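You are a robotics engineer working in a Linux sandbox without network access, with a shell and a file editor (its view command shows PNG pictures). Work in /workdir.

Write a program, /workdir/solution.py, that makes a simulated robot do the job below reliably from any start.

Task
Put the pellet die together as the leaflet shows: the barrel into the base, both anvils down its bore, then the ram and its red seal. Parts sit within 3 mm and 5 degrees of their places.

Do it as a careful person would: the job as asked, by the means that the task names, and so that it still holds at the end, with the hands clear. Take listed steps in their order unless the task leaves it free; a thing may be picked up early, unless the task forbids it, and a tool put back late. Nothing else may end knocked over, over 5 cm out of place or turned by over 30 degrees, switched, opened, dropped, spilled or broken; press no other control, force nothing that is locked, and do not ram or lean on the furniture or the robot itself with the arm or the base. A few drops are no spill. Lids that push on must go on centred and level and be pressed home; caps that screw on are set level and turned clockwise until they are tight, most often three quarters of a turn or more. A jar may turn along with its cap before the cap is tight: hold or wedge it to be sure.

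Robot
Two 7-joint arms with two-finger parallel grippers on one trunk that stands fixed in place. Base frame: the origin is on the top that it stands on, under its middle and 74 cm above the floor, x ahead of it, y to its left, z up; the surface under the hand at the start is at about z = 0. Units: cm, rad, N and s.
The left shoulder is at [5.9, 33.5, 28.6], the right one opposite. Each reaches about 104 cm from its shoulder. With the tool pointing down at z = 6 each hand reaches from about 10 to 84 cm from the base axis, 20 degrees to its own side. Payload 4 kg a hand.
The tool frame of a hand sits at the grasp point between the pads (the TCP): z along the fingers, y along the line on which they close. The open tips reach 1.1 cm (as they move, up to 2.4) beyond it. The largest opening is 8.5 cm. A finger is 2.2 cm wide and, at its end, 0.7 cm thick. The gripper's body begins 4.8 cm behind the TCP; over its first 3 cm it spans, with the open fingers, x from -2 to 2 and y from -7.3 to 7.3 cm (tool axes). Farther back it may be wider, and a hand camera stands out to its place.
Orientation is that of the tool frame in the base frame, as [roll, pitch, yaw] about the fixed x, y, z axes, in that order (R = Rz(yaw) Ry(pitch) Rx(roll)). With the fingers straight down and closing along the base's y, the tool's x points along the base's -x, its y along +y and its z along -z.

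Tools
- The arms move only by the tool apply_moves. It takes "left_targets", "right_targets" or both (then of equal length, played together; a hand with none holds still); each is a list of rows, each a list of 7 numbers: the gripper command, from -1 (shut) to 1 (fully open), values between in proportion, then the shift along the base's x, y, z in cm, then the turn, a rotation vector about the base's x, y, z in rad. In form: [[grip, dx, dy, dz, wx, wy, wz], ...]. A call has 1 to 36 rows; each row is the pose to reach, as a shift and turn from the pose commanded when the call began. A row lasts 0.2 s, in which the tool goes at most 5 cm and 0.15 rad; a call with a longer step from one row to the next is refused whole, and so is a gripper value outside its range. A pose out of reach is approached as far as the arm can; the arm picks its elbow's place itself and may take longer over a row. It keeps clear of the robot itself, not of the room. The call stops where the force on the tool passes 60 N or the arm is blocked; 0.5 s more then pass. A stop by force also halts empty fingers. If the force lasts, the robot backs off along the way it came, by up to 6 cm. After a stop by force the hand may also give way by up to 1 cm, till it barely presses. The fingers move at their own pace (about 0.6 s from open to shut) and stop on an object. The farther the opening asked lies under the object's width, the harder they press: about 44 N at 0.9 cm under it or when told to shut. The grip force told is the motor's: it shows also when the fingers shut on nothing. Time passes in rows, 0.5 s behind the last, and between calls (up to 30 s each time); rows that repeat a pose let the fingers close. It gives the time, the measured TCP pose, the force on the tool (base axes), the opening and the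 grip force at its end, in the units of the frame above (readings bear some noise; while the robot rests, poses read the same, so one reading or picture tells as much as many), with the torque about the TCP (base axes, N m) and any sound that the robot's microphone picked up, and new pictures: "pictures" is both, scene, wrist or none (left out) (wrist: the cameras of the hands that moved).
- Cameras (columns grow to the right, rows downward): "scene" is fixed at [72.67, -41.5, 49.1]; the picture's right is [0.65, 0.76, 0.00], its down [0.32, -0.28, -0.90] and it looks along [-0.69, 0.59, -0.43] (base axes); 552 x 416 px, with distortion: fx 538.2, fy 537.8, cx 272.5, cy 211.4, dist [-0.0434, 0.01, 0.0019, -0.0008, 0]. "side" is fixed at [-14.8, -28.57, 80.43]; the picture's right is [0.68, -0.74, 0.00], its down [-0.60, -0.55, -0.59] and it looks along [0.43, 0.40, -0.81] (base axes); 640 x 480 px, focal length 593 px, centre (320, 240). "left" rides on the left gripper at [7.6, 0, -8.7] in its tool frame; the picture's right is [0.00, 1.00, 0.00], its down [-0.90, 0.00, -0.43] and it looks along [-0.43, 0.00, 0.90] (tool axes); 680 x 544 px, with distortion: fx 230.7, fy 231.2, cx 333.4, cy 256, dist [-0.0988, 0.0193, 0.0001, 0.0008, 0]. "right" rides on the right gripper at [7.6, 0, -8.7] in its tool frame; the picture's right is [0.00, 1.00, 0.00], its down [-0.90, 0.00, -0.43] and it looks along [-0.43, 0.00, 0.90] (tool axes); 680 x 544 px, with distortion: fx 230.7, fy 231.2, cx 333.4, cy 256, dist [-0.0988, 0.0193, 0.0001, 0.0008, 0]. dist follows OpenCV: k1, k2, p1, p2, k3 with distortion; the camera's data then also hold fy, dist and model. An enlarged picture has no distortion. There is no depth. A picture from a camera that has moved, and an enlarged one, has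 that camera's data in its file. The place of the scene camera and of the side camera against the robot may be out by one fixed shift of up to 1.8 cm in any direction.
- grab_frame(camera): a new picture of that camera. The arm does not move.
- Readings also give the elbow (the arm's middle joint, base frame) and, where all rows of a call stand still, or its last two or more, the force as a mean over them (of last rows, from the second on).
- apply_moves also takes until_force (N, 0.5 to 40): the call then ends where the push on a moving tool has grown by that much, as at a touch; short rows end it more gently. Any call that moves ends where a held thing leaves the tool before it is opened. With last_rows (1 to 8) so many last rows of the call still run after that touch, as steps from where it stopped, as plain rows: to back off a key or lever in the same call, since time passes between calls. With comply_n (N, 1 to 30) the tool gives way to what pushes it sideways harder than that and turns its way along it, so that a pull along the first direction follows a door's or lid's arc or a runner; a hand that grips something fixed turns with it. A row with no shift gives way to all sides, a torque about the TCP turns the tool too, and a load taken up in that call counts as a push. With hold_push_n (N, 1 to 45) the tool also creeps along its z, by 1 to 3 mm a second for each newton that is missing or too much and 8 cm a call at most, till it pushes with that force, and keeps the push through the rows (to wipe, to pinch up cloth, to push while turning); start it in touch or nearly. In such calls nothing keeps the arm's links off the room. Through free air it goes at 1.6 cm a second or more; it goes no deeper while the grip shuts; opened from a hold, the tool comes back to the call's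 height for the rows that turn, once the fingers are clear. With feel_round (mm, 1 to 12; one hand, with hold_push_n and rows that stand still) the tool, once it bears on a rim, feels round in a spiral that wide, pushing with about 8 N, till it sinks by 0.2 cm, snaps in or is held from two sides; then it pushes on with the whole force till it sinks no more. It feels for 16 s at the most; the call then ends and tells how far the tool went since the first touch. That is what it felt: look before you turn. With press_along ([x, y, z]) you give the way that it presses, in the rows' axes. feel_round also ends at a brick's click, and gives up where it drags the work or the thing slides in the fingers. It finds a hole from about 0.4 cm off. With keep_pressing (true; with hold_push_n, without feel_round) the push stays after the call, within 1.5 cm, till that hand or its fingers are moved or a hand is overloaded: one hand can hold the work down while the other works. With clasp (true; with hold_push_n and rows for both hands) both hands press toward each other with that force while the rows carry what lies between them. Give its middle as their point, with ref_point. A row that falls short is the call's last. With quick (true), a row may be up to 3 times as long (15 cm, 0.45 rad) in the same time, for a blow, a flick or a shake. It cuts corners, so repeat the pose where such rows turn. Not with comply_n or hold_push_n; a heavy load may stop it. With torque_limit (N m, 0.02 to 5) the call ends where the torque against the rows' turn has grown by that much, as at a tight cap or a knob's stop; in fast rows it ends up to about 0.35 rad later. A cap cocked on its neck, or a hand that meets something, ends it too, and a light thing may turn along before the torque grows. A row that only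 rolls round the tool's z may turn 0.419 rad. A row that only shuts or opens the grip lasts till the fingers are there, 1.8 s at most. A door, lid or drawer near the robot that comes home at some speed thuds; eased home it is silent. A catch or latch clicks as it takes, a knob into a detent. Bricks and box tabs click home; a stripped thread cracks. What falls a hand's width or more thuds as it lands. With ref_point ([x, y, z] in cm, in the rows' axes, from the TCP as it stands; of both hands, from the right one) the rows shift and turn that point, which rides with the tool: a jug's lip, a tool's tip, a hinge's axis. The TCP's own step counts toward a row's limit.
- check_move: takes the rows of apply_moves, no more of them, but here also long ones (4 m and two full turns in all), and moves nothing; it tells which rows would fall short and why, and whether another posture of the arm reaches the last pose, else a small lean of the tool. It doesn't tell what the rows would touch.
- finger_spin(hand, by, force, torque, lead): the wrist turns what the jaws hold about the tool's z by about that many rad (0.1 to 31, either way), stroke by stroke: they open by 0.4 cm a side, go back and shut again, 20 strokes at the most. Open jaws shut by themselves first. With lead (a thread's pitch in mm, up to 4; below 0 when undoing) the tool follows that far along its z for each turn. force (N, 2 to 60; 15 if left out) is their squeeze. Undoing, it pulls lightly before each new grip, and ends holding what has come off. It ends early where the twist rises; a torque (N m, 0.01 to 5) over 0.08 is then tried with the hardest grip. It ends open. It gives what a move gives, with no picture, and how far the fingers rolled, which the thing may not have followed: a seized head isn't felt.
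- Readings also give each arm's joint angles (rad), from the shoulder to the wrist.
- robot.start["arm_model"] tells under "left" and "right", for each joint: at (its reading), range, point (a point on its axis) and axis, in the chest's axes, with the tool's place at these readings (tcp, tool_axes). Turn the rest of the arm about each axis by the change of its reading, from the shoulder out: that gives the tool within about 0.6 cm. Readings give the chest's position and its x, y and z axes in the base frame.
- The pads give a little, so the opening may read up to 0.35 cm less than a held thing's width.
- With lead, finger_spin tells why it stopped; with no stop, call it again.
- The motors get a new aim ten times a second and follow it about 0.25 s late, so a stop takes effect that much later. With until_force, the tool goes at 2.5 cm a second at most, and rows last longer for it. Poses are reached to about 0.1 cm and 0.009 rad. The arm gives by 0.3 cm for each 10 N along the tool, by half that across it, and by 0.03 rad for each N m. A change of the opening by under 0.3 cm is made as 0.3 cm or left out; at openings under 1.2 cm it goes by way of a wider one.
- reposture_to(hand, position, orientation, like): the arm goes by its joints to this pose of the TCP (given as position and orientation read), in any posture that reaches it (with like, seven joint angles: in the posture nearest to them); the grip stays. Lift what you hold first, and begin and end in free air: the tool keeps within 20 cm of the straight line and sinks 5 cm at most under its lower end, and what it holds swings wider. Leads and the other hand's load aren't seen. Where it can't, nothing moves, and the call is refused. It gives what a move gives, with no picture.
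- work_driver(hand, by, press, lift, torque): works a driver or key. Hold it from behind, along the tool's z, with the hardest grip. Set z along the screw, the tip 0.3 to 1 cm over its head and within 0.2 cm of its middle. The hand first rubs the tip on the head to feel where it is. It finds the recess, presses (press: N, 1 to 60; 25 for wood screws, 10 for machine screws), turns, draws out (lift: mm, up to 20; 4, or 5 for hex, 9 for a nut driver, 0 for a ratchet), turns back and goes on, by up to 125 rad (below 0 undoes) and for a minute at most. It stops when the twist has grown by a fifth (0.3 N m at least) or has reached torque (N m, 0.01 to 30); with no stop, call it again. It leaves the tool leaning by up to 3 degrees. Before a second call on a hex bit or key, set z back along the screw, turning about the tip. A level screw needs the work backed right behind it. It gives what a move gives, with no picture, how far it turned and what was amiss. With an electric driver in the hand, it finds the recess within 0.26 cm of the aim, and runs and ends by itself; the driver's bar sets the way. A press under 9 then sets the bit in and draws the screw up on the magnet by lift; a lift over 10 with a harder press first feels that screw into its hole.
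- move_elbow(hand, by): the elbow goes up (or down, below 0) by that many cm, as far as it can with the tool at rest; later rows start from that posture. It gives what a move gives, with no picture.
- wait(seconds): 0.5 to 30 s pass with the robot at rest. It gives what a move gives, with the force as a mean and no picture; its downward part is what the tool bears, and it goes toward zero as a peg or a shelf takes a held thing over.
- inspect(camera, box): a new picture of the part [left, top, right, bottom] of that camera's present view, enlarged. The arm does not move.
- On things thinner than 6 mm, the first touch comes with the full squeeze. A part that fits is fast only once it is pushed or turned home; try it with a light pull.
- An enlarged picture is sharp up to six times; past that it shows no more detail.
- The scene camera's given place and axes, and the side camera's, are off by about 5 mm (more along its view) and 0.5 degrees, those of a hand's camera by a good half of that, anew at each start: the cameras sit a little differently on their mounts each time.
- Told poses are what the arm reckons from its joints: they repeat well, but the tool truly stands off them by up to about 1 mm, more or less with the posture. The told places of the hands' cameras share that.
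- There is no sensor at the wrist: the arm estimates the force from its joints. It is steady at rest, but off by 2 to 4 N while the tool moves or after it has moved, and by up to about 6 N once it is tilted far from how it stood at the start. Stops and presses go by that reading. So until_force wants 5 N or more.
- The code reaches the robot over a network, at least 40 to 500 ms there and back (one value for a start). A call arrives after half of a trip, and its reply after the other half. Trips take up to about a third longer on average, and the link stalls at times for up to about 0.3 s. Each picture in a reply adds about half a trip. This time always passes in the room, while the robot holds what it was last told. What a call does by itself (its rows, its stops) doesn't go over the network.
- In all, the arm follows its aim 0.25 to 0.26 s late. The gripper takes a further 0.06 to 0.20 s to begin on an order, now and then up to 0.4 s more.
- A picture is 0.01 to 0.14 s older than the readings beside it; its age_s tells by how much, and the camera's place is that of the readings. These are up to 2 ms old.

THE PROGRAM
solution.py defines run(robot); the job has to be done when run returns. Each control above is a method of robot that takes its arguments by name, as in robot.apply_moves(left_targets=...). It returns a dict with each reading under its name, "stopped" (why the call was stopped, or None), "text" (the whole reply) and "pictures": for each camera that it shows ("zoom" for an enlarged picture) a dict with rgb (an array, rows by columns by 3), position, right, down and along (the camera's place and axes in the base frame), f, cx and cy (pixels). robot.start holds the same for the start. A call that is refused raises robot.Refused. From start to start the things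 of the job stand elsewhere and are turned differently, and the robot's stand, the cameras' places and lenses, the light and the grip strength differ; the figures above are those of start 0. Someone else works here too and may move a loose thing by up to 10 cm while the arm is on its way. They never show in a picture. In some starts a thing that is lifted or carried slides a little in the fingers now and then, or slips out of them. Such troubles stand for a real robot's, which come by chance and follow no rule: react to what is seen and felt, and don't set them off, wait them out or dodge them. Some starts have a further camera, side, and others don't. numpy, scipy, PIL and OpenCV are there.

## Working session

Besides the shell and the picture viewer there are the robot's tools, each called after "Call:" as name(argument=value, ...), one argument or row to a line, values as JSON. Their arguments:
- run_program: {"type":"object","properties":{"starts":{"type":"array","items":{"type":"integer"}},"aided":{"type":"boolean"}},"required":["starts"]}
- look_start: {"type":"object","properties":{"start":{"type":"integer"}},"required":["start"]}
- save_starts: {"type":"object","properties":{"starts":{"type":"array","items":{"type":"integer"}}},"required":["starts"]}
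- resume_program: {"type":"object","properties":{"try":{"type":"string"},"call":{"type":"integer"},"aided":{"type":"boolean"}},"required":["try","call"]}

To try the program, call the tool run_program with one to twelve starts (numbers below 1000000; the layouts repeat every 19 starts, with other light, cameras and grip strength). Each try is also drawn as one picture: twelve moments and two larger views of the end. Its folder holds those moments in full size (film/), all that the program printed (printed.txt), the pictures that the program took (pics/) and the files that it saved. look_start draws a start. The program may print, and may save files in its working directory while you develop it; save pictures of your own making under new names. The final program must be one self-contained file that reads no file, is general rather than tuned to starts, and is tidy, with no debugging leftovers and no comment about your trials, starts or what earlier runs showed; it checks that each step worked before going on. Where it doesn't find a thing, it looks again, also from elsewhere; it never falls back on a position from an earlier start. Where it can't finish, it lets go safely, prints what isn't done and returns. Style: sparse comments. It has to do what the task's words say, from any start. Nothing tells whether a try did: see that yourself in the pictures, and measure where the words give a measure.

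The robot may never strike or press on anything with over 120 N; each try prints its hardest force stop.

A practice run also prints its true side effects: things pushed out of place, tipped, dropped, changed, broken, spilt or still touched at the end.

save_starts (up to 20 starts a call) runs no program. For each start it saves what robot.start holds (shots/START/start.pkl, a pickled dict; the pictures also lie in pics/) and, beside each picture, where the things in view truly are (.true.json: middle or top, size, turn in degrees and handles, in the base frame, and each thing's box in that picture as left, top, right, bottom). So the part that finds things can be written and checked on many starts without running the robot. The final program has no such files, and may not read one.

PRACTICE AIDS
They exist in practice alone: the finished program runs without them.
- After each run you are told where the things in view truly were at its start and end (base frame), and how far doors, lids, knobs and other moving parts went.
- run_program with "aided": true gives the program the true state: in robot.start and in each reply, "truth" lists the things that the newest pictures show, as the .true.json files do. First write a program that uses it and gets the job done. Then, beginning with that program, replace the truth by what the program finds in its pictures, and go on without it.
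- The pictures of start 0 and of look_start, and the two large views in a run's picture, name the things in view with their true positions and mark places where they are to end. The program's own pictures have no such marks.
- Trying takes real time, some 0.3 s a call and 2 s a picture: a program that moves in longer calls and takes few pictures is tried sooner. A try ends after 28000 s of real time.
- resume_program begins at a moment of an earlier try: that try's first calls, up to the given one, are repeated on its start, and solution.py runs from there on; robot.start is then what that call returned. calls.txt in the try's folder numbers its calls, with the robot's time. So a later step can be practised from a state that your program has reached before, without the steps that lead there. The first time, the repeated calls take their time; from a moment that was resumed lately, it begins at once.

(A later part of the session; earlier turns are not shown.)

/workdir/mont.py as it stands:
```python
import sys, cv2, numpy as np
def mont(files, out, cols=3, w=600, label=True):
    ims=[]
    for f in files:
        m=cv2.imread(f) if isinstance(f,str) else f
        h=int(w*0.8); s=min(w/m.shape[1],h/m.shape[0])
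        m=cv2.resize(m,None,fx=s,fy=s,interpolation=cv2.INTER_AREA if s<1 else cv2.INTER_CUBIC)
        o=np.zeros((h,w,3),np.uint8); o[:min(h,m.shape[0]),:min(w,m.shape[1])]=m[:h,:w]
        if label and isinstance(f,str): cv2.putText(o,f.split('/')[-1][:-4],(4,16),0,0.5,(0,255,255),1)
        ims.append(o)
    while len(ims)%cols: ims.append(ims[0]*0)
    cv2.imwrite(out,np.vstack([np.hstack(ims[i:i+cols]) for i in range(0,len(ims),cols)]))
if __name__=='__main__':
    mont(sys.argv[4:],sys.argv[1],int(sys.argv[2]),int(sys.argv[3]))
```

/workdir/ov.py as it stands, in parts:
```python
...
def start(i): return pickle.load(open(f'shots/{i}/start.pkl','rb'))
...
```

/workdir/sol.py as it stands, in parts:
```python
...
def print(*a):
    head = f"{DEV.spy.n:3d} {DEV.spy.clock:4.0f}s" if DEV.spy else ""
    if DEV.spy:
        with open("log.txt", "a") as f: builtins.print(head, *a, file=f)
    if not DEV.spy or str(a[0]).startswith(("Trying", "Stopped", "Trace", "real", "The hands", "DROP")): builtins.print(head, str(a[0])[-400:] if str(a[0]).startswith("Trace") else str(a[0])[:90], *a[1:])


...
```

```bash
cd /workdir && cat tail_dev.py build.sh ed.py sm.py ds.py lg.py; ls runs
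```

```text
# ================================================================ development only
import os, pickle, time, traceback, builtins
np.set_printoptions(precision=2, suppress=True, linewidth=200)
NAMES = {"base": "die base", "barrel": "die barrel", "anvil": "die anvil", "ram": "die ram", "seal": "ram seal"}


DROPS = [] # SET


class Spy:
    def __init__(self, robot):
        self.robot, self.start, self.Refused = robot, robot.start, robot.Refused
        self.n, self.truth, self.clock, self.log = 0, {}, 0, []
        self.take(robot.start)
        self.rng = np.random.default_rng(int(robot.start["pictures"]["left"]["rgb"].sum()))
        self.drops = list(DROPS)

    def take(self, r):
        self.clock = r.get("clock", self.clock)
        if r.get("truth"):
            self.truth = {}
            for t in r["truth"]: self.truth.setdefault(t["name"], []).append(t)

    def dropping(self, kw):
        job = DEV.job
        hand = next((h for h in job.hands if h.load), None) if job else None
        if hand is None or f"{hand.side}_targets" not in kw or len(kw) > 1: return None
        key, i = f"{hand.side}_targets", job.pieces.index(hand.load)
        rows = kw[key]
        if i not in self.drops or len(rows) < 3 or self.rng.random() > (0.8 if np.linalg.norm(rows[-1][1:3]) > 6 else 0.15): return None
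        self.drops.remove(i)
        k, grip = int(self.rng.integers(0, len(rows) - 1)), rows[0][0]
        kw[key] = [[(2 * (hand.hold.open + 0.5) / 8.5 - 1) if j >= k else grip, *row[1:]] for j, row in enumerate((rows + rows[-1:] * 2)[:k + 3])]
        print(f"DROP {hand.load.part.name} near {(hand.aim[:3, 3] + rows[k][1:4]).round(0)}")
        return key, grip

    def __getattr__(self, name):
        def call(**kw):
            self.n += 1
            drop = name == "apply_moves" and self.dropping(kw)
            r = getattr(self.robot, name)(**kw)
            if drop:
                key, grip = drop
                r = dict(self.robot.apply_moves(**{key: [[grip, 0, 0, 0, 0, 0, 0]] * 2}), stopped="stopped: the held thing left the tool")
            self.take(r)
            self.log.append((self.n, name, kw, {k: v for k, v in r.items() if k != "pictures"}))
            if r.get("stopped") and "until_force" not in kw: print("  STOPPED", r["stopped"])
            if any(w in r.get("text", "") for w in ("thud", "click", "crack", "heard", "sound")): print("  SOUND", [l for l in r["text"].split("\n") if any(w in l for w in ("thud", "click", "crack", "heard", "sound"))])
            return r
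        return call


class Dev:
    spy, k, notes, job = None, 0, [], None

    def note(self, hand, view, thing, at, score, tag, shape, screens, change=None):
        self.k += 1
        text = f"   [{self.k}] {tag} {thing.part.name} {hand.side[0]} {score:.2f} {at[:3, 3]} tilt {np.degrees(tilt(at)):.1f} {view.scale(at[:3, 3]):.0f}px/cm"
        if change is not None: text += f" slid {change[:3, 3]} {np.degrees(tilt(change)):.1f}"
        ts = self.spy.truth.get(NAMES[thing.part.name]) if self.spy else None
        if ts:
            def centre(t):
                c = np.array(t["centre"], float)
                return c - heading(np.radians(t["yaw"]) + np.pi / 2) if thing.part is BASE else c
            t = min(ts, key=lambda t: np.linalg.norm(centre(t) - at[:3, 3]))
            text += f"  ERR {at[:3, 3] - centre(t)} t{t['tilt']}"
        print(text)
        if self.spy is None: return
        os.makedirs("dbg", exist_ok=True)
        m = view.rgb[:, :, ::-1].copy()
        for u in visible_edges(view, shape, at, screens, 72)[1]: cv2.circle(m, (int(u[0] * 16), int(u[1] * 16)), 14, (0, 255, 0), -1, cv2.LINE_AA, 4)
        cv2.putText(m, f"{self.k} {tag} {thing.part.name} {score:.2f}", (5, 30), 0, 1, (0, 255, 255), 2)
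        cv2.imwrite(f"dbg/{self.k:03d}.jpg", m)
        self.notes.append(dict(k=self.k, call=self.spy.n, tag=tag, part=thing.part.name, at=at, score=score, aim=hand.aim, frame=view.frame, held=hand.held,
                               opening=hand.opening, screens=[s.corners for s in screens], layers=[(p.name, z) for p, z in getattr(shape, "layers", [])],
                               picture={k: (cv2.imencode(".png", v)[1] if k == "rgb" else v) for k, v in view.picture.items()}))

    def furniture(self, bench, score):
        self.job = bench
        f = lambda m: None if m is None else f"({m[0, 3]:.1f},{m[1, 3]:.1f},{np.degrees(bearing(m[:3, 0])):.0f})"
        print(f"   holder {f(bench.holder)} {score:.2f} leaflet {f(bench.leaflet)} {bench.leaflet_rank:.1f}")


DEV = Dev()
plain_run = run


def print(*a):
    head = f"{DEV.spy.n:3d} {DEV.spy.clock:4.0f}s" if DEV.spy else ""
    if DEV.spy:
        with open("log.txt", "a") as f: builtins.print(head, *a, file=f)
    if not DEV.spy or str(a[0]).startswith(("Trying", "Stopped", "Trace", "real", "The hands", "DROP")): builtins.print(head, str(a[0])[-400:] if str(a[0]).startswith("Trace") else str(a[0])[:90], *a[1:])


def run(robot):
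    DEV.spy, DEV.k, DEV.notes, DEV.job = Spy(robot), 0, [], None
    t0, c0 = time.time(), time.process_time()
    try:
        plain_run(DEV.spy)
    except Exception:
        print(traceback.format_exc())
    finally:
        print(f"real {time.time() - t0:.0f} s, cpu {time.process_time() - c0:.0f} s")
        pickle.dump(dict(log=DEV.spy.log, notes=DEV.notes), open("dev.pkl", "wb"))
#!/bin/bash
# build.sh dev [drops e.g. 0,1,3,4] | final
cd /workdir
if [ "$1" = final ]; then cat p[1-9]_*.py | grep -v '#DBG' > solution.py
else cat p[1-9]_*.py tail_dev.py | sed "s/^DROPS = .*/DROPS = [$2]/" > solution.py; fi
cat p[1-9]_*.py tail_dev.py > sol.py
python3 -c "import ast;ast.parse(open('solution.py').read())" && wc -l solution.py
def sub(path, old, new):
    s = open(path).read()
    assert s.count(old) == 1, (path, old[:80], s.count(old))
    open(path, 'w').write(s.replace(old, new))
def between(path, start, end, new):
    s = open(path).read()
    assert s.count(start) == 1, (path, start, s.count(start))
    a = s.index(start); b = s.index(end, a + 1) if end else len(s)
    open(path, 'w').write(s[:a] + new + s[b:])
#!/usr/bin/env python3
# short summary of run logs: sm.py runs/013_start1 ...
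import sys,re
for run in sys.argv[1:]:
    print('==',run)
    low=[]
    for l in open(f'{run}/log.txt'):
        l=l.rstrip()
        m=re.search(r'\[(\d+)\] (\w+) (\w+) \w ([\d.]+)',l)
        if m:
            if float(m[4])<0.42 and not (m[2]=='on_axis' and m[3]=='anvil'): print(l[:150])
            elif m[2]=='held':
                sl=re.search(r'slid \[(.*?)\] ([\d.]+)',l); v=[abs(float(x)) for x in sl[1].split()]
                if max(v)>0.2 or float(sl[2])>3: print(l[:170])
            continue
        if re.search(r'holder |comb |calibrate .* 0\.[6-9]|lower: |is in place|press short',l): continue
        if re.search(r'short -?0\.[01]\d of',l): continue
        print(l[:190])
import lg,sol,numpy as np,glob,cv2,re
from sol import *
P={p.name:p for p in (BASE,BARREL,ANVIL,RAM,SEAL)}
def notes(pat,tags=('examine',),parts=('anvil',)):
    for run in sorted(glob.glob(pat)):
        try: D=lg.dev(run)
        except Exception: continue
        errs={}
        for l in open((glob.glob(run+'/log.txt')+[run+'/printed.txt'])[0]):
            m=re.search(r'\[(\d+)\] \w+ \w+ \w [\d.]+.*ERR \[(.*?)\] t(\d+)',l)
            if m: errs[int(m[1])]=(np.array([float(x) for x in m[2].split()]),int(m[3]))
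        for n in D['notes']:
            if n['tag'] in tags and n['part'] in parts:
                n['run']=run; n['err'],n['ttilt']=errs.get(n['k'],(None,None)); yield n
from builtins import print
import json,cv2,numpy as np,pickle,glob
import sol
def pic(run,name):
    j=json.load(open(f'{run}/pics/{name}.json')); p={k:(np.array(v) if isinstance(v,list) else v) for k,v in j.items()}
    p['rgb']=cv2.imread(f'{run}/pics/{name}.png')[:,:,::-1].copy(); return p
def dev(run): return pickle.load(open(f'{run}/dev.pkl','rb'))
def note_view(n):
    p=dict(n['picture']); p['rgb']=cv2.imdecode(p['rgb'],1); return sol.View(p,n['frame'])
def draw(view,shape,at,screens=(),text=''):
    m=view.rgb[:,:,::-1].copy()
    for u in sol.visible_edges(view,shape,at,screens,72)[1]: cv2.circle(m,(int(u[0]*16),int(u[1]*16)),14,(0,255,0),-1,cv2.LINE_AA,4)
    cv2.putText(m,text,(5,30),0,1,(0,255,255),2); return m
def files(run):
    D=dev(run); fs=sorted((f.split('/')[-1][:-4] for f in glob.glob(f'{run}/pics/*.png') if '/000_' not in f),key=lambda s:int(s.split('_')[0]))
    ns=[n for n,name,kw,r in D['log'] if name in ('inspect','grab_frame')]
    return dict(zip(ns,fs))
002_start0
003_start1
004_start1
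005_start18
006_start10
007_start10
008_start10
009_start10
010_start0
011_start0
012_start0
013_start1
013_start2
013_start3
013_start4
014_start12
014_start17
014_start5
014_start6
014_start7
015_start10
015_start11
015_start12
015_start17
015_start5
015_start7
015_start8
015_start9
016_start13
016_start14
016_start15
016_start16
016_start18
016_start19
```

```bash
cd /workdir && python3 sm.py runs/016_start13 | head -150
```

```text
== runs/016_start13
 26   27s   check: left hand would fall short: row 8, 9, 10, 11, 12, 13, 14, 15, 16, 17, 18, 19, 20, 21, 22, 23, 24, 25, 26 (row 8: joint 1 at its end (1 is at the shoulder); short by 0.3 cm
 27   27s   check: left hand would fall short: row 9, 10, 11, 12, 13, 14, 15, 16, 17, 18, 19, 20, 21, 22, 23, 24, 25, 26 (row 9: joint 1 at its end (1 is at the shoulder); short by 2.2 cm an
 28   27s   check: left hand would fall short: row 8, 9, 10, 11, 12, 13, 14, 15, 16, 17, 18, 19, 20, 21, 22, 23, 24, 25, 26 (row 8: joint 1 at its end (1 is at the shoulder); short by 0.5 cm
 29   27s   check: left hand would fall short: row 9, 10, 11, 12, 13, 14, 15, 16, 17, 18, 19, 20, 21, 22, 23, 24, 25, 26 (row 9: joint 1 at its end (1 is at the shoulder); short by 0.7 cm an
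 30   27s   check: left hand would fall short: row 8, 9, 10, 11, 12, 13, 14, 15, 16, 17, 18, 19, 20, 21, 22, 23, 24, 25, 26 (row 8: joint 1 at its end (1 is at the shoulder); short by 1.8 cm
 31   27s   check: left hand would fall short: row 9, 10, 11, 12, 13, 14, 15, 16, 17, 18, 19, 20, 21, 22, 23, 24, 25, 26 (row 9: joint 1 at its end (1 is at the shoulder); short by 0.7 cm an
 32   27s   check: left hand would fall short: row 9, 10, 11, 12, 13, 14, 15, 16, 17, 18, 19, 20, 21, 22, 23, 24, 25, 26 (row 9: joint 1 at its end (1 is at the shoulder); short by 0.6 cm an
 33   27s   check: left hand would fall short: row 9, 10, 11, 12, 13, 14, 15, 16, 17, 18, 19, 20, 21, 22, 23, 24, 25, 26 (row 9: joint 1 at its end (1 is at the shoulder); short by 0.6 cm an
 34   27s   check: left hand would fall short: row 22, 23, 24, 25, 26 (row 22: joint 1 at its end (1 is at the shoulder); short by 0.6 cm and 0.017 rad; another posture of the arm reaches th
 35   27s   check: left hand would fall short: row 22, 23, 24, 25, 26 (row 22: joint 1 at its end (1 is at the shoulder); short by 0.8 cm and 0.017 rad; another posture of the arm reaches th
 36   27s   check: left hand would fall short: row 10, 11, 12, 13, 14, 15, 16, 17, 18, 19, 20, 21, 22, 23, 24, 25, 26 (row 10: joint 1 at its end (1 is at the shoulder); short by 2.7 cm and 
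 37   27s   check: left hand would fall short: row 10, 11, 12, 13, 14, 15, 16, 17, 18, 19, 20, 21, 22, 23, 24, 25, 26 (row 10: joint 1 at its end (1 is at the shoulder); short by 2.3 cm and 
 42   52s   pick barrel with right cost 0.6 tilt 0.26 lean 0.00 open 5.6 twist 0.1 at [51.1  5.3  2.4] t15
 56   74s DROP barrel near [51.  5.  7.]
 56   78s   STOPPED stopped: the held thing left the tool
 56   78s Trying the barrel again: the right arm stopped short: stopped: the held thing left the tool.
 57   79s Trying the barrel again: it slipped from the fingers.
 57   79s   look 0 at [52.  6.  1.] for ['barrel']
 63   84s   pick barrel with right cost 0.0 tilt 0.00 lean 0.00 open 5.6 twist 0.3 at [51.5  5.2  2. ] t0
 67   96s    [12] examine barrel r 0.16 [51.37  5.14  2.  ] tilt 0.0 74px/cm  ERR [-0.43 -0.36 -0.5 ] t18
 67   96s Trying the barrel again: it isn't where it was.
 67   96s   look 0 at [52.  6.  1.] for ['barrel']
 73  103s   pick barrel with right cost 0.1 tilt 0.00 lean 0.00 open 5.6 twist 0.3 at [51.5  5.3  2. ] t0
 77  115s    [14] examine barrel r 0.16 [51.54  5.29  2.  ] tilt 0.0 74px/cm  ERR [-0.26 -0.21 -0.5 ] t18
 77  115s Trying the barrel again: it isn't where it was.
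 77  115s   look 0 at [52.  6.  1.] for ['barrel']
 85  122s   look 1 at [60. 22.  1.] for ['barrel']
 95  154s   look 2 at [26. -0.  1.] for ['barrel']
105  192s   look 3 at [70. 42.  1.] for ['barrel']
118  240s    [15] examine barrel l 0.18 [59.77 12.61  2.81] tilt 89.9 36px/cm  ERR [7.97 7.11 0.31] t18
118  240s   look 4 at [ 46. -34.   1.] for ['barrel']
126  273s    [16] examine barrel r 0.15 [47.09 -8.35  4.4 ] tilt 0.0 57px/cm  ERR [ -4.71 -13.85   1.9 ] t18
130  273s   look 5 at [39. 17.  1.] for ['barrel']
139  313s   look 6 at [60. 14.  1.] for ['barrel']
143  325s    [17] examine barrel l 0.23 [51.1   5.07  2.  ] tilt 0.0 44px/cm  ERR [-0.7  -0.43 -0.5 ] t18
145  325s   check: left hand would fall short: row 8, 9, 10, 11, 12, 13, 14, 15, 16, 17, 18, 19, 20, 21, 22, 23, 24, 25, 26 (row 8: joint 1 at its end (1 is at the shoulder); short by 0.6 cm
146  325s   check: left hand would fall short: row 8, 9, 10, 11, 12, 13, 14, 15, 16, 17, 18, 19, 20, 21, 22, 23, 24, 25, 26 (row 8: joint 1 at its end (1 is at the shoulder); short by 0.8 cm
147  325s   check: left hand would fall short: row 9, 10, 11, 12, 13, 14, 15, 16, 17, 18, 19, 20, 21, 22, 23, 24, 25, 26 (row 9: joint 1 at its end (1 is at the shoulder); short by 2.5 cm an
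148  325s   check: left hand would fall short: row 8, 9, 10, 11, 12, 13, 14, 15, 16, 17, 18, 19, 20, 21, 22, 23, 24, 25, 26 (row 8: joint 1 at its end (1 is at the shoulder); short by 2.2 cm
149  325s   check: left hand would fall short: row 9, 10, 11, 12, 13, 14, 15, 16, 17, 18, 19, 20, 21, 22, 23, 24, 25, 26 (row 9: joint 1 at its end (1 is at the shoulder); short by 0.8 cm an
150  325s   check: left hand would fall short: row 9, 10, 11, 12, 13, 14, 15, 16, 17, 18, 19, 20, 21, 22, 23, 24, 25, 26 (row 9: joint 1 at its end (1 is at the shoulder); short by 0.7 cm an
151  325s   check: left hand would fall short: row 9, 10, 11, 12, 13, 14, 15, 16, 17, 18, 19, 20, 21, 22, 23, 24, 25, 26 (row 9: joint 1 at its end (1 is at the shoulder); short by 0.7 cm an
152  325s   check: left hand would fall short: row 9, 10, 11, 12, 13, 14, 15, 16, 17, 18, 19, 20, 21, 22, 23, 24, 25, 26 (row 9: joint 1 at its end (1 is at the shoulder); short by 0.6 cm an
153  325s   check: left hand would fall short: row 10, 11, 12, 13, 14, 15, 16, 17, 18, 19, 20, 21, 22, 23, 24, 25, 26 (row 10: joint 1 at its end (1 is at the shoulder); short by 0.5 cm and 
154  325s   check: left hand would fall short: row 9, 10, 11, 12, 13, 14, 15, 16, 17, 18, 19, 20, 21, 22, 23, 24, 25, 26 (row 9: joint 1 at its end (1 is at the shoulder); short by 0.4 cm an
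155  325s   check: left hand would fall short: row 14, 15, 16, 17, 18, 19, 20, 21, 22, 23, 24, 25, 26 (row 14: joint 1 at its end (1 is at the shoulder); short by 0.9 cm and 0.0 rad; another
160  345s   pick barrel with right cost 0.7 tilt 0.30 lean 0.00 open 5.6 twist 0.1 at [51.6  5.5  2.5] t17
184  381s   pick anvil with right cost 1.5 tilt 0.00 lean 0.00 open 3.0 twist 0.3 at [53.2 11.   1.3] t0
197  402s   STOPPED stopped in row 5 (right hand): the held thing left the tool; the commanded pose is now the measured one
197  402s Trying the anvil again: the right arm stopped short: stopped in row 5 (right hand): the held thing left the tool; the commanded pose is now the measured one.
198  403s Trying the anvil again: it slipped from the fingers.
198  403s   look 0 at [54. 12.  1.] for ['anvil']
205  407s   pick anvil with right cost 1.5 tilt 0.00 lean 0.00 open 3.0 twist 0.3 at [54.1 10.8  1.3] t0
218  429s DROP anvil near [50. -0. 12.]
218  433s   STOPPED stopped: the held thing left the tool
218  433s Trying the anvil again: the right arm stopped short: stopped: the held thing left the tool.
219  434s Trying the anvil again: it slipped from the fingers.
219  434s   look 0 at [51. -4.  1.] for ['anvil']
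226  438s   pick anvil with right cost 4.1 tilt 0.15 lean 0.15 open 3.0 twist 0.5 at [50.8 -0.3  0.5] t0
252  481s   no route
252  481s   no route
252  481s   no route
252  481s   no route
253  481s   check: left hand would fall short: row 10, 23, 24, 25, 26 (row 10: joint 1 at its end (1 is at the shoulder); short by 1.2 cm and 0.017 rad; another posture of the arm reaches th
254  481s   check: left hand would fall short: row 10, 24, 25, 26 (row 10: joint 1 at its end (1 is at the shoulder); short by 0.5 cm and 0.017 rad; another posture of the arm reaches the la
254  481s   no route
255  481s   check: left hand would fall short: row 10, 11, 12, 22, 23, 24, 25, 26 (row 10: joint 1 at its end (1 is at the shoulder); short by 3.2 cm and 0.035 rad; another posture of the ar
255  481s   no route
256  481s   pick anvil with right cost 2.6 tilt 0.30 lean 0.30 open 3.0 twist -0.4 at [64.3 12.   1.3] t0
283  532s   check: left hand would fall short: row 24, 25, 26 (row 24: joint 1 at its end (1 is at the shoulder); short by 6.4 cm and 0.122 rad; another posture of the arm reaches the last p
284  532s   check: left hand would fall short: row 24, 25, 26 (row 24: joint 1 at its end (1 is at the shoulder); short by 6.6 cm and 0.14 rad; another posture of the arm reaches the last po
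285  532s   check: left hand would fall short: row 24, 25, 26 (row 24: joint 1 at its end (1 is at the shoulder); short by 6.6 cm and 0.14 rad; another posture of the arm reaches the last po
286  532s   check: left hand would fall short: row 24, 25, 26 (row 24: joint 1 at its end (1 is at the shoulder); short by 6.4 cm and 0.122 rad; another posture of the arm reaches the last p
287  532s   check: left hand would fall short: row 24, 25, 26 (row 24: joint 1 at its end (1 is at the shoulder); short by 6.6 cm and 0.14 rad; another posture of the arm reaches the last po
288  532s   check: left hand would fall short: row 24, 25, 26 (row 24: joint 1 at its end (1 is at the shoulder); short by 6.5 cm and 0.14 rad; another posture of the arm reaches the last po
289  532s   check: left hand would fall short: row 24, 25, 26 (row 24: joint 1 at its end (1 is at the shoulder); short by 6.4 cm and 0.122 rad; another posture of the arm reaches the last p
290  532s   check: left hand would fall short: row 24, 25, 26 (row 24: joint 1 at its end (1 is at the shoulder); short by 6.5 cm and 0.14 rad; another posture of the arm reaches the last po
291  532s   check: left hand would fall short: row 24, 25, 26 (row 24: joint 1 at its end (1 is at the shoulder); short by 6.7 cm and 0.14 rad; another posture of the arm reaches the last po
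291  532s   no route
292  532s   check: left hand would fall short: row 24, 25, 26 (row 24: joint 1 at its end (1 is at the shoulder); short by 2.1 cm and 0.035 rad; another posture of the arm reaches the last p
292  532s   no route
292  532s   no route
293  532s   check: left hand would fall short: row 24, 25, 26 (row 24: joint 1 at its end (1 is at the shoulder); short by 4.9 cm and 0.105 rad; another posture of the arm reaches the last p
294  532s   check: left hand would fall short: row 24, 25, 26 (row 24: joint 1 at its end (1 is at the shoulder); short by 0.6 cm and 0.017 rad; another posture of the arm reaches the last p
295  532s   check: left hand would fall short: row 24, 25, 26 (row 24: joint 1 at its end (1 is at the shoulder); short by 5.6 cm and 0.122 rad; another posture of the arm reaches the last p
296  532s   check: left hand would fall short: row 10, 11, 23, 24, 25, 26 (row 10: joint 1, 6 at its end (1 is at the shoulder); short by 1.8 cm and 0.087 rad; another posture of the arm rea
297  532s   check: left hand would fall short: row 24, 25, 26 (row 24: joint 1 at its end (1 is at the shoulder); short by 8.2 cm and 0.175 rad; another posture of the arm reaches the last p
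298  532s   check: left hand would fall short: row 24, 25, 26 (row 24: joint 1 at its end (1 is at the shoulder); short by 1.3 cm and 0.017 rad; another posture of the arm reaches the last p
299  532s   check: left hand would fall short: row 24, 25, 26 (row 24: joint 1 at its end (1 is at the shoulder); short by 2.7 cm and 0.052 rad; another posture of the arm reaches the last p
299  532s   retrace 45
302  547s   check: left hand would fall short: row 22, 23, 24 (row 22: joint 1 at its end (1 is at the shoulder); short by 6.5 cm and 0.14 rad; another posture of the arm reaches the last po
306  553s   check: left hand would fall short: row 24, 25, 26 (row 24: joint 1 at its end (1 is at the shoulder); short by 6.4 cm and 0.14 rad; another posture of the arm reaches the last po
306  553s   retrace 45
309  564s   check: left hand would fall short: row 20, 21, 22 (row 20: joint 1 at its end (1 is at the shoulder); short by 6.5 cm and 0.14 rad; another posture of the arm reaches the last po
313  570s   check: left hand would fall short: row 24, 25, 26 (row 24: joint 1 at its end (1 is at the shoulder); short by 6.4 cm and 0.122 rad; another posture of the arm reaches the last p
313  570s   retrace 45
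316  580s   check: left hand would fall short: row 20, 21, 22 (row 20: joint 1 at its end (1 is at the shoulder); short by 6.5 cm and 0.14 rad; another posture of the arm reaches the last po
320  587s   check: left hand would fall short: row 24, 25, 26 (row 24: joint 1 at its end (1 is at the shoulder); short by 6.6 cm and 0.14 rad; another posture of the arm reaches the last po
320  587s   retrace 45
323  597s   check: left hand would fall short: row 22, 23, 24 (row 22: joint 1 at its end (1 is at the shoulder); short by 6.4 cm and 0.122 rad; another posture of the arm reaches the last p
327  604s   check: left hand would fall short: row 24, 25, 26 (row 24: joint 1 at its end (1 is at the shoulder); short by 6.6 cm and 0.14 rad; another posture of the arm reaches the last po
327  604s   retrace 45
330  614s   check: left hand would fall short: row 24, 25, 26 (row 24: joint 1 at its end (1 is at the shoulder); short by 6.6 cm and 0.14 rad; another posture of the arm reaches the last po
333  620s   no route
333  620s   retrace 45
336  631s   check: left hand would fall short: row 23, 24, 25 (row 23: joint 1 at its end (1 is at the shoulder); short by 2.0 cm and 0.035 rad; another posture of the arm reaches the last p
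339  637s   no route
339  637s   retrace 45
341  648s   no route
345  654s   check: left hand would fall short: row 24, 25, 26 (row 24: joint 1 at its end (1 is at the shoulder); short by 4.8 cm and 0.105 rad; another posture of the arm reaches the last p
345  654s   retrace 45
348  665s   check: left hand would fall short: row 21, 22, 23 (row 21: joint 1 at its end (1 is at the shoulder); short by 0.4 cm and 0.0 rad; another posture of the arm reaches the last pos
352  671s   check: left hand would fall short: row 24, 25, 26 (row 24: joint 1 at its end (1 is at the shoulder); short by 5.3 cm and 0.105 rad; another posture of the arm reaches the last p
352  671s   retrace 45
355  682s   check: left hand would fall short: row 7, 8, 20, 21, 22, 23 (row 7: joint 1, 6 at its end (1 is at the shoulder); short by 1.1 cm and 0.07 rad; another posture of the arm reaches
359  688s   check: left hand would fall short: row 24, 25, 26 (row 24: joint 1 at its end (1 is at the shoulder); short by 8.1 cm and 0.157 rad; another posture of the arm reaches the last p
359  688s   retrace 45
362  698s   check: left hand would fall short: row 22, 23, 24 (row 22: joint 1 at its end (1 is at the shoulder); short by 1.5 cm and 0.035 rad; another posture of the arm reaches the last p
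366  704s   check: left hand would fall short: row 24, 25, 26 (row 24: joint 1 at its end (1 is at the shoulder); short by 2.6 cm and 0.052 rad; another posture of the arm reaches the last p
367  704s   check: left hand would fall short: row 24, 25, 26 (row 24: joint 1 at its end (1 is at the shoulder); short by 7.0 cm and 0.14 rad; another posture of the arm reaches the last po
368  704s   check: left hand would fall short: row 24, 25, 26 (row 24: joint 1 at its end (1 is at the shoulder); short by 6.8 cm and 0.14 rad; another posture of the arm reaches the last po
369  704s   check: left hand would fall short: row 24, 25, 26 (row 24: joint 1 at its end (1 is at the shoulder); short by 7.4 cm and 0.14 rad; another posture of the arm reaches the last po
370  704s   check: left hand would fall short: row 24, 25, 26 (row 24: joint 1 at its end (1 is at the shoulder); short by 6.4 cm and 0.122 rad; another posture of the arm reaches the last p
371  704s   check: left hand would fall short: row 24, 25, 26 (row 24: joint 1 at its end (1 is at the shoulder); short by 7.3 cm and 0.157 rad; another posture of the arm reaches the last p
372  704s   check: left hand would fall short: row 24, 25, 26 (row 24: joint 1 at its end (1 is at the shoulder); short by 5.9 cm and 0.122 rad; another posture of the arm reaches the last p
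373  704s   check: left hand would fall short: row 24, 25, 26 (row 24: joint 1 at its end (1 is at the shoulder); short by 6.9 cm and 0.14 rad; another posture of the arm reaches the last po
374  704s   check: left hand would fall short: row 24, 25, 26 (row 24: joint 1 at its end (1 is at the shoulder); short by 5.6 cm and 0.122 rad; another posture of the arm reaches the last p
375  704s   check: left hand would fall short: row 24, 25, 26 (row 24: joint 1 at its end (1 is at the shoulder); short by 6.7 cm and 0.14 rad; another posture of the arm reaches the last po
375  704s   no route
376  704s   check: left hand would fall short: row 24, 25, 26 (row 24: joint 1 at its end (1 is at the shoulder); short by 1.9 cm and 0.035 rad; another posture of the arm reaches the last p
376  704s   no route
376  704s   no route
377  704s   check: left hand would fall short: row 24, 25, 26 (row 24: joint 1 at its end (1 is at the shoulder); short by 4.7 cm and 0.105 rad; another posture of the arm reaches the last p
378  704s   check: left hand would fall short: row 24, 25, 26 (row 24: joint 1 at its end (1 is at the shoulder); short by 0.4 cm and 0.0 rad; another posture of the arm reaches the last pos
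378  704s   no route
378  704s   no route
379  704s   check: left hand would fall short: row 24, 25, 26 (row 24: joint 1 at its end (1 is at the shoulder); short by 8.1 cm and 0.157 rad; another posture of the arm reaches the last p
380  704s   check: left hand would fall short: row 24, 25, 26 (row 24: joint 1 at its end (1 is at the shoulder); short by 1.5 cm and 0.035 rad; another posture of the arm reaches the last p
381  704s   check: left hand would fall short: row 24, 25, 26 (row 24: joint 1 at its end (1 is at the shoulder); short by 1.2 cm and 0.017 rad; another posture of the arm reaches the last p
381  704s   retrace 45
384  725s   check: left hand would fall short: row 22, 23, 24 (row 22: joint 1 at its end (1 is at the shoulder); short by 7.2 cm and 0.14 rad; another posture of the arm reaches the last po
388  731s   check: left hand would fall short: row 24, 25, 26 (row 24: joint 1 at its end (1 is at the shoulder); short by 6.5 cm and 0.14 rad; another posture of the arm reaches the last po
388  731s   retrace 45
391  742s   check: left hand would fall short: row 20, 21, 22 (row 20: joint 1 at its end (1 is at the shoulder); short by 7.3 cm and 0.14 rad; another posture of the arm reaches the last po
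395  748s   check: left hand would fall short: row 24, 25, 26 (row 24: joint 1 at its end (1 is at the shoulder); short by 6.3 cm and 0.122 rad; another posture of the arm reaches the last p
395  748s   retrace 45
398  759s   check: left hand would fall short: row 20, 21, 22 (row 20: joint 1 at its end (1 is at the shoulder); short by 7.3 cm and 0.14 rad; another posture of the arm reaches the last po
402  765s   check: left hand would fall short: row 24, 25, 26 (row 24: joint 1 at its end (1 is at the shoulder); short by 5.9 cm and 0.122 rad; another posture of the arm reaches the last p
402  765s   retrace 45Traceback (most recent call last):
  File "/workdir/sm.py", line 18, in <module>
    print(l[:190])
    ~~~~~^^^^^^^^^
BrokenPipeError: [Errno 32] Broken pipe
```

```bash
cd /workdir && python3 - <<'E'
import pickle,numpy as np
np.set_printoptions(precision=2,suppress=True,linewidth=200)
for i in range(19):
    s=pickle.load(open(f'shots/{i}/start.pkl','rb'))
    for side in('left','right'):
        m=s['arm_model'][side]
        print(i,side[0],np.array(m['at']),np.array(m['range']).reshape(-1)[[0,1,2,3,4,5,6,7,10,11,12,13]],np.array(m['point'][0]),np.array(m['axis'][0]), np.array(s[side+'_position']))
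E
python3 sm.py runs/016_start13 | grep -v 'check:\|no route\|retrace' | tail -n +33 | cut -c1-170 | head -70
```

```text
0 l [-0.13  0.32 -0.7   1.66  0.21  1.24  2.53] [-3.05  3.05 -2.2   2.2  -3.05  3.05  0.03  2.53 -2.04  2.04 -3.05  3.05] [  6.    33.   -12.83] [ 0.  0. -1.] [42.49 17.58 27.53]
0 r [-0.03  0.36 -0.72  1.45  0.24  1.42  2.45] [-3.05  3.05 -2.2   2.2  -3.05  3.05  0.03  2.53 -2.04  2.04 -3.05  3.05] [  6.   -33.   -12.83] [0. 0. 1.] [ 43.85 -13.66  32.63]
1 l [-0.12  0.28 -0.67  1.6   0.18  1.32  2.56] [-3.05  3.05 -2.2   2.2  -3.05  3.05  0.03  2.53 -2.04  2.04 -3.05  3.05] [  6.    33.   -12.83] [ 0.  0. -1.] [42.41 17.75 30.44]
1 r [-0.12  0.34 -0.77  1.54  0.24  1.36  2.48] [-3.05  3.05 -2.2   2.2  -3.05  3.05  0.03  2.53 -2.04  2.04 -3.05  3.05] [  6.   -33.   -12.83] [0. 0. 1.] [ 43.11 -15.95  31.1 ]
2 l [-0.83  0.52 -1.62  1.74  0.53  1.45  2.27] [-3.05  3.05 -2.2   2.2  -3.05  3.05  0.03  2.53 -2.04  2.04 -3.05  3.05] [  6.    33.   -12.83] [ 0.  0. -1.] [38.7  24.77 30.92]
2 r [ 0.11  0.39 -0.58  1.47  0.22  1.34  2.43] [-3.05  3.05 -2.2   2.2  -3.05  3.05  0.03  2.53 -2.04  2.04 -3.05  3.05] [  6.   -33.   -12.83] [0. 0. 1.] [ 44.57 -11.35  29.64]
3 l [-0.92  0.53 -1.72  1.71  0.53  1.52  2.29] [-3.05  3.05 -2.2   2.2  -3.05  3.05  0.03  2.53 -2.04  2.04 -3.05  3.05] [  6.    33.   -12.83] [ 0.  0. -1.] [37.82 26.17 33.07]
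3 r [ 0.03  0.43 -0.66  1.62  0.28  1.19  2.39] [-3.05  3.05 -2.2   2.2  -3.05  3.05  0.03  2.53 -2.04  2.04 -3.05  3.05] [  6.   -33.   -12.83] [0. 0. 1.] [ 44.13 -12.82  24.52]
4 l [ 0.34  0.46 -0.39  1.42  0.18  1.3   2.4 ] [-3.05  3.05 -2.2   2.2  -3.05  3.05  0.03  2.53 -2.04  2.04 -3.05  3.05] [  6.    33.   -12.83] [ 0.  0. -1.] [45.48  6.39 27.12]
4 r [-0.51  0.47 -0.95  1.68  0.4   1.21  2.61] [-3.05  3.05 -2.2   2.2  -3.05  3.05  0.03  2.53 -2.04  2.04 -3.05  3.05] [  6.   -33.   -12.83] [0. 0. 1.] [ 46.91 -27.45  24.34]
5 l [ 0.11  0.65  0.86  1.28 -0.48  1.42 -2.43] [-3.05  3.05 -2.2   2.2  -3.05  3.05  0.03  2.53 -2.04  2.04 -3.05  3.05] [  6.    33.   -12.83] [ 0.  0. -1.] [55.65 50.59 25.93]
5 r [ 0.47  0.21 -0.26  1.5   0.05  1.44  2.41] [-3.05  3.05 -2.2   2.2  -3.05  3.05  0.03  2.53 -2.04  2.04 -3.05  3.05] [  6.   -33.   -12.83] [0. 0. 1.] [36.69 -8.32 34.63]
6 l [ 0.21  0.32 -0.39  1.39  0.12  1.46  2.54] [-3.05  3.05 -2.2   2.2  -3.05  3.05  0.03  2.53 -2.04  2.04 -3.05  3.05] [  6.    33.   -12.83] [ 0.  0. -1.] [44.18 12.69 34.17]
6 r [-0.78  0.72 -1.53  1.67  0.73  1.47  2.32] [-3.05  3.05 -2.2   2.2  -3.05  3.05  0.03  2.53 -2.04  2.04 -3.05  3.05] [  6.   -33.   -12.83] [0. 0. 1.] [ 45.53 -29.74  26.82]
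7 l [-0.21  0.26  0.5   1.55 -0.13  1.36 -2.43] [-3.05  3.05 -2.2   2.2  -3.05  3.05  0.03  2.53 -2.04  2.04 -3.05  3.05] [  6.    33.   -12.83] [ 0.  0. -1.] [40.36 55.51 31.67]
7 r [ 0.76  0.34 -0.03  1.43  0.01  1.37  2.35] [-3.05  3.05 -2.2   2.2  -3.05  3.05  0.03  2.53 -2.04  2.04 -3.05  3.05] [  6.   -33.   -12.83] [0. 0. 1.] [37.59 -1.21 31.03]
8 l [-0.05  0.31 -0.62  1.61  0.19  1.28  2.54] [-3.05  3.05 -2.2   2.2  -3.05  3.05  0.03  2.53 -2.04  2.04 -3.05  3.05] [  6.    33.   -12.83] [ 0.  0. -1.] [42.91 16.65 28.96]
8 r [-0.29  0.27 -0.86  1.56  0.21  1.4   2.56] [-3.05  3.05 -2.2   2.2  -3.05  3.05  0.03  2.53 -2.04  2.04 -3.05  3.05] [  6.   -33.   -12.83] [0. 0. 1.] [ 41.77 -19.21  33.12]
9 l [-0.21  0.26 -0.78  1.48  0.19  1.47  2.57] [-3.05  3.05 -2.2   2.2  -3.05  3.05  0.03  2.53 -2.04  2.04 -3.05  3.05] [  6.    33.   -12.83] [ 0.  0. -1.] [42.06 18.42 35.32]
9 r [-0.18  0.31 -0.8   1.52  0.22  1.4   2.51] [-3.05  3.05 -2.2   2.2  -3.05  3.05  0.03  2.53 -2.04  2.04 -3.05  3.05] [  6.   -33.   -12.83] [0. 0. 1.] [ 42.69 -17.08  32.72]
10 l [-0.06  0.28 -0.6   1.57  0.16  1.34  2.58] [-3.05  3.05 -2.2   2.2  -3.05  3.05  0.03  2.53 -2.04  2.04 -3.05  3.05] [  6.    33.   -12.83] [ 0.  0. -1.] [42.58 17.29 31.21]
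10 r [-0.29  0.52 -0.92  1.4   0.41  1.42  2.51] [-3.05  3.05 -2.2   2.2  -3.05  3.05  0.03  2.53 -2.04  2.04 -3.05  3.05] [  6.   -33.   -12.83] [0. 0. 1.] [ 50.22 -20.84  29.81]
11 l [ 0.33  0.46 -0.38  1.47  0.18  1.24  2.41] [-3.05  3.05 -2.2   2.2  -3.05  3.05  0.03  2.53 -2.04  2.04 -3.05  3.05] [  6.    33.   -12.83] [ 0.  0. -1.] [45.42  7.22 25.42]
11 r [ 0.35  0.56  0.9   1.48 -0.44  1.32 -2.55] [-3.05  3.05 -2.2   2.2  -3.05  3.05  0.03  2.53 -2.04  2.04 -3.05  3.05] [  6.   -33.   -12.83] [0. 0. 1.] [ 53.09 -42.52  24.98]
12 l [-0.77  0.65 -1.33  1.41  0.63  1.55  2.64] [-3.05  3.05 -2.2   2.2  -3.05  3.05  0.03  2.53 -2.04  2.04 -3.05  3.05] [  6.    33.   -12.83] [ 0.  0. -1.] [50.35 35.41 31.38]
12 r [-0.06  0.35 -0.69  1.58  0.23  1.3   2.47] [-3.05  3.05 -2.2   2.2  -3.05  3.05  0.03  2.53 -2.04  2.04 -3.05  3.05] [  6.   -33.   -12.83] [0. 0. 1.] [ 43.38 -15.25  29.  ]
13 l [ 2.38 -0.84  1.22  1.82  0.78  1.66  1.91] [-3.05  3.05 -2.2   2.2  -3.05  3.05  0.03  2.53 -2.04  2.04 -3.05  3.05] [  6.    33.   -12.83] [ 0.  0. -1.] [39.14 24.13 29.25]
13 r [ 0.05  0.39 -0.61  1.58  0.23  1.25  2.44] [-3.05  3.05 -2.2   2.2  -3.05  3.05  0.03  2.53 -2.04  2.04 -3.05  3.05] [  6.   -33.   -12.83] [0. 0. 1.] [ 44.1  -13.08  26.91]
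14 l [-0.91  0.63 -1.51  1.72  0.64  1.42  2.45] [-3.05  3.05 -2.2   2.2  -3.05  3.05  0.03  2.53 -2.04  2.04 -3.05  3.05] [  6.    33.   -12.83] [ 0.  0. -1.] [43.54 32.51 27.61]
14 r [ 0.01  0.35 -0.62  1.55  0.21  1.31  2.49] [-3.05  3.05 -2.2   2.2  -3.05  3.05  0.03  2.53 -2.04  2.04 -3.05  3.05] [  6.   -33.   -12.83] [0. 0. 1.] [ 43.65 -14.45  29.31]
15 l [ 0.57  0.27  1.03  1.8  -0.25  1.21 -2.61] [-3.05  3.05 -2.2   2.2  -3.05  3.05  0.03  2.53 -2.04  2.04 -3.05  3.05] [  6.    33.   -12.83] [ 0.  0. -1.] [42.   41.61 26.72]
15 r [0.79 0.34 0.01 1.44 0.   1.36 2.36] [-3.05  3.05 -2.2   2.2  -3.05  3.05  0.03  2.53 -2.04  2.04 -3.05  3.05] [  6.   -33.   -12.83] [0. 0. 1.] [37.61 -1.29 30.75]
16 l [ 2.08 -0.52  1.32  1.81  0.51  1.49  2.31] [-3.05  3.05 -2.2   2.2  -3.05  3.05  0.03  2.53 -2.04  2.04 -3.05  3.05] [  6.    33.   -12.83] [ 0.  0. -1.] [37.37 26.8  32.15]
16 r [ 0.13  0.43 -0.57  1.54  0.24  1.24  2.41] [-3.05  3.05 -2.2   2.2  -3.05  3.05  0.03  2.53 -2.04  2.04 -3.05  3.05] [  6.   -33.   -12.83] [0. 0. 1.] [ 44.69 -10.84  26.08]
17 l [ 0.21  0.49  0.58  1.39 -0.27  1.34 -2.76] [-3.05  3.05 -2.2   2.2  -3.05  3.05  0.03  2.53 -2.04  2.04 -3.05  3.05] [  6.    33.   -12.83] [ 0.  0. -1.] [54.38 40.35 27.38]
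17 r [ 0.62  0.39  0.08  1.42 -0.03  1.34  2.6 ] [-3.05  3.05 -2.2   2.2  -3.05  3.05  0.03  2.53 -2.04  2.04 -3.05  3.05] [  6.   -33.   -12.83] [0. 0. 1.] [45.29 -7.85 29.31]
18 l [ 0.4   0.47 -0.35  1.37  0.16  1.32  2.4 ] [-3.05  3.05 -2.2   2.2  -3.05  3.05  0.03  2.53 -2.04  2.04 -3.05  3.05] [  6.    33.   -12.83] [ 0.  0. -1.] [45.72  5.02 27.46]
18 r [ 0.45  0.48  1.05  1.5  -0.42  1.4  -2.52] [-3.05  3.05 -2.2   2.2  -3.05  3.05  0.03  2.53 -2.04  2.04 -3.05  3.05] [  6.   -33.   -12.83] [0. 0. 1.] [ 49.88 -42.78  29.06]
218  433s   STOPPED stopped: the held thing left the tool
218  433s Trying the anvil again: the right arm stopped short: stopped: the held thing left the tool.
219  434s Trying the anvil again: it slipped from the fingers.
219  434s   look 0 at [51. -4.  1.] for ['anvil']
226  438s   pick anvil with right cost 4.1 tilt 0.15 lean 0.15 open 3.0 twist 0.5 at [50.8 -0.3  0.5] t0
256  481s   pick anvil with right cost 2.6 tilt 0.30 lean 0.30 open 3.0 twist -0.4 at [64.3 12.   1.3] t0
447  882s   pick ram with left cost 0.5 tilt 0.00 lean 0.00 open 3.0 twist -0.0 at [60.6 20.   3.7] t0
469  902s DROP ram near [61. 20. 19.]
469  910s   STOPPED stopped: the held thing left the tool
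469  910s Trying the ram again: the left arm stopped short: stopped: the held thing left the tool.
470  911s Trying the ram again: it slipped from the fingers.
470  911s   look 0 at [60. 20.  1.] for ['ram']
625 1233s   pick ram with left cost 0.5 tilt 0.00 lean 0.00 open 3.0 twist -0.0 at [60.6 19.9  3.7] t0
629 1242s Trying the ram again: it lies otherwise than was thought.
697 1264s   pick ram with left cost 0.5 tilt 0.00 lean 0.00 open 3.0 twist -0.0 at [62.1 19.6  2.9] t0
701 1294s    [56] examine ram l 0.38 [62.5  19.55  2.9 ] tilt 0.0 71px/cm  ERR [16.2  -4.75  2.2 ] t90
703 1298s    [57] examine ram l 0.11 [63.53 19.32  3.7 ] tilt 0.0 77px/cm  ERR [17.23 -4.98  3.  ] t90
703 1298s Trying the ram again: it isn't where it was.
703 1298s   look 0 at [62. 20.  1.] for ['ram']
857 1616s   pick ram with left cost 0.5 tilt 0.00 lean 0.00 open 3.0 twist -0.0 at [61.  19.9  3.7] t0
863 1631s    [60] examine ram l 0.12 [63.45 19.31  3.71] tilt 0.0 78px/cm  ERR [17.15 -4.99  3.01] t90
863 1631s Trying the ram again: it isn't where it was.
863 1631s   look 0 at [62. 20.  1.] for ['ram']
1017 1953s   pick ram with left cost 0.5 tilt 0.00 lean 0.00 open 3.0 twist -0.0 at [61.  19.9  3.7] t0
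1023 1967s    [63] examine ram l 0.11 [63.43 19.32  3.71] tilt 0.0 78px/cm  ERR [17.13 -4.98  3.01] t90
1023 1967s Trying the ram again: it isn't where it was.
1023 1967s   look 0 at [62. 20.  1.] for ['ram']
1028 1973s    [64] examine ram l 0.39 [60.97 19.83  3.7 ] tilt 0.0 49px/cm  ERR [14.67 -4.47  3.  ] t90
1179 2281s   pick ram with left cost 0.5 tilt 0.00 lean 0.00 open 3.0 twist -0.0 at [61.  19.8  3.7] t0
1183 2290s    [65] examine ram l 0.41 [62.15 19.64  2.9 ] tilt 0.0 69px/cm  ERR [15.85 -4.66  2.2 ] t90
1185 2294s    [66] examine ram l 0.12 [63.39 19.31  3.7 ] tilt 0.0 78px/cm  ERR [17.09 -4.99  3.  ] t90
1185 2294s Trying the ram again: it isn't where it was.
1185 2294s   look 0 at [62. 20.  1.] for ['ram']
1341 2612s   pick ram with left cost 0.5 tilt 0.00 lean 0.00 open 3.0 twist -0.0 at [61.  19.9  3.7] t0
1347 2625s    [69] examine ram l 0.13 [63.44 19.35  3.71] tilt 0.0 78px/cm  ERR [17.14 -4.95  3.01] t90
1347 2625s Trying the ram again: it isn't where it was.
1347 2625s   look 0 at [62. 20.  1.] for ['ram']
1501 2941s   pick ram with left cost 0.5 tilt 0.00 lean 0.00 open 3.0 twist -0.0 at [61.  19.9  3.7] t0
1505 2951s    [71] examine ram l 0.41 [62.1  19.64  2.9 ] tilt 0.0 70px/cm  ERR [15.8  -4.66  2.2 ] t90
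1507 2955s    [72] examine ram l 0.12 [63.4  19.37  3.7 ] tilt 0.0 78px/cm  ERR [17.1  -4.93  3.  ] t90
1507 2955s Trying the ram again: it isn't where it was.
1507 2955s   look 0 at [62. 20.  1.] for ['ram']
1662 3272s   pick ram with left cost 0.5 tilt 0.00 lean 0.00 open 3.0 twist -0.0 at [61.  19.8  3.7] t0
1668 3286s    [75] examine ram l 0.12 [63.44 19.31  3.71] tilt 0.0 79px/cm  ERR [17.14 -4.99  3.01] t90
1668 3286s Trying the ram again: it isn't where it was.
1668 3286s   look 0 at [62. 20.  1.] for ['ram']
1822 3604s   pick ram with left cost 0.5 tilt 0.00 lean 0.00 open 3.0 twist -0.0 at [61.  19.9  3.7] t0
1826 3614s    [77] examine ram l 0.41 [62.09 19.63  2.9 ] tilt 0.0 70px/cm  ERR [15.79 -4.67  2.2 ] t90
1828 3618s    [78] examine ram l 0.12 [63.41 19.33  3.71] tilt 0.0 78px/cm  ERR [17.11 -4.97  3.01] t90
1828 3618s Trying the ram again: it isn't where it was.
1828 3618s   look 0 at [62. 20.  1.] for ['ram']
1982 3938s   pick ram with left cost 0.5 tilt 0.00 lean 0.00 open 3.0 twist -0.0 at [61.  19.9  3.7] t0
1988 3952s    [81] examine ram l 0.13 [63.44 19.32  3.7 ] tilt 0.0 78px/cm  ERR [17.14 -4.98  3.  ] t90
1988 3952s Trying the ram again: it isn't where it was.
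1988 3952s Stopped, as the ram failed too often. Not in place: ram, seal.
1991 3962s real 4121 s, cpu 390 s
```

```bash
cd /workdir
grep -n "\[1[0-4]\]\|\[5[3-7]\]" runs/016_start13/log.txt | cut -c1-150; python3 mont.py v/a.jpg 4 420 runs/016_start13/dbg/011.jpg runs/016_start13/dbg/012.jpg runs/016_start13/dbg/054.jpg runs/016_start13/dbg/055.jpg runs/016_start13/dbg/056.jpg runs/016_start19/dbg/009.jpg runs/016_start19/dbg/046.jpg runs/016_start19/dbg/047.jpg
```

```text
38: 54   74s    [10] held barrel r 0.81 [51.46  5.38  4.55] tilt 14.7 82px/cm slid [ 0.02 -0.   -0.01] 0.2  ERR [0.06 0.08 0.15] t15
46: 62   84s    [11] examine barrel r 0.54 [51.49  5.25  2.  ] tilt 0.0 46px/cm  ERR [-0.31 -0.25 -0.5 ] t18
49: 67   96s    [12] examine barrel r 0.16 [51.37  5.14  2.  ] tilt 0.0 74px/cm  ERR [-0.43 -0.36 -0.5 ] t18
54: 72  103s    [13] examine barrel r 0.54 [51.47  5.27  2.  ] tilt 0.0 46px/cm  ERR [-0.33 -0.23 -0.5 ] t18
57: 77  115s    [14] examine barrel r 0.16 [51.54  5.29  2.  ] tilt 0.0 74px/cm  ERR [-0.26 -0.21 -0.5 ] t18
269:457  902s    [53] held ram l 0.64 [60.77 20.    7.7 ] tilt 0.0 78px/cm slid [-0.02  0.01  0.02] 0.2  ERR [-0.13 -0.1  -0.  ] t1
288:475  915s    [54] examine ram l 0.64 [60.62 19.95  3.7 ] tilt 0.0 49px/cm  ERR [14.32 -4.35  3.  ] t90
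391:629 1242s    [55] examine ram l 0.42 [62.09 19.63  2.9 ] tilt 0.0 69px/cm  ERR [15.79 -4.67  2.2 ] t90
476:701 1294s    [56] examine ram l 0.38 [62.5  19.55  2.9 ] tilt 0.0 71px/cm  ERR [16.2  -4.75  2.2 ] t90
477:703 1298s    [57] examine ram l 0.11 [63.53 19.32  3.7 ] tilt 0.0 77px/cm  ERR [17.23 -4.98  3.  ] t90
```

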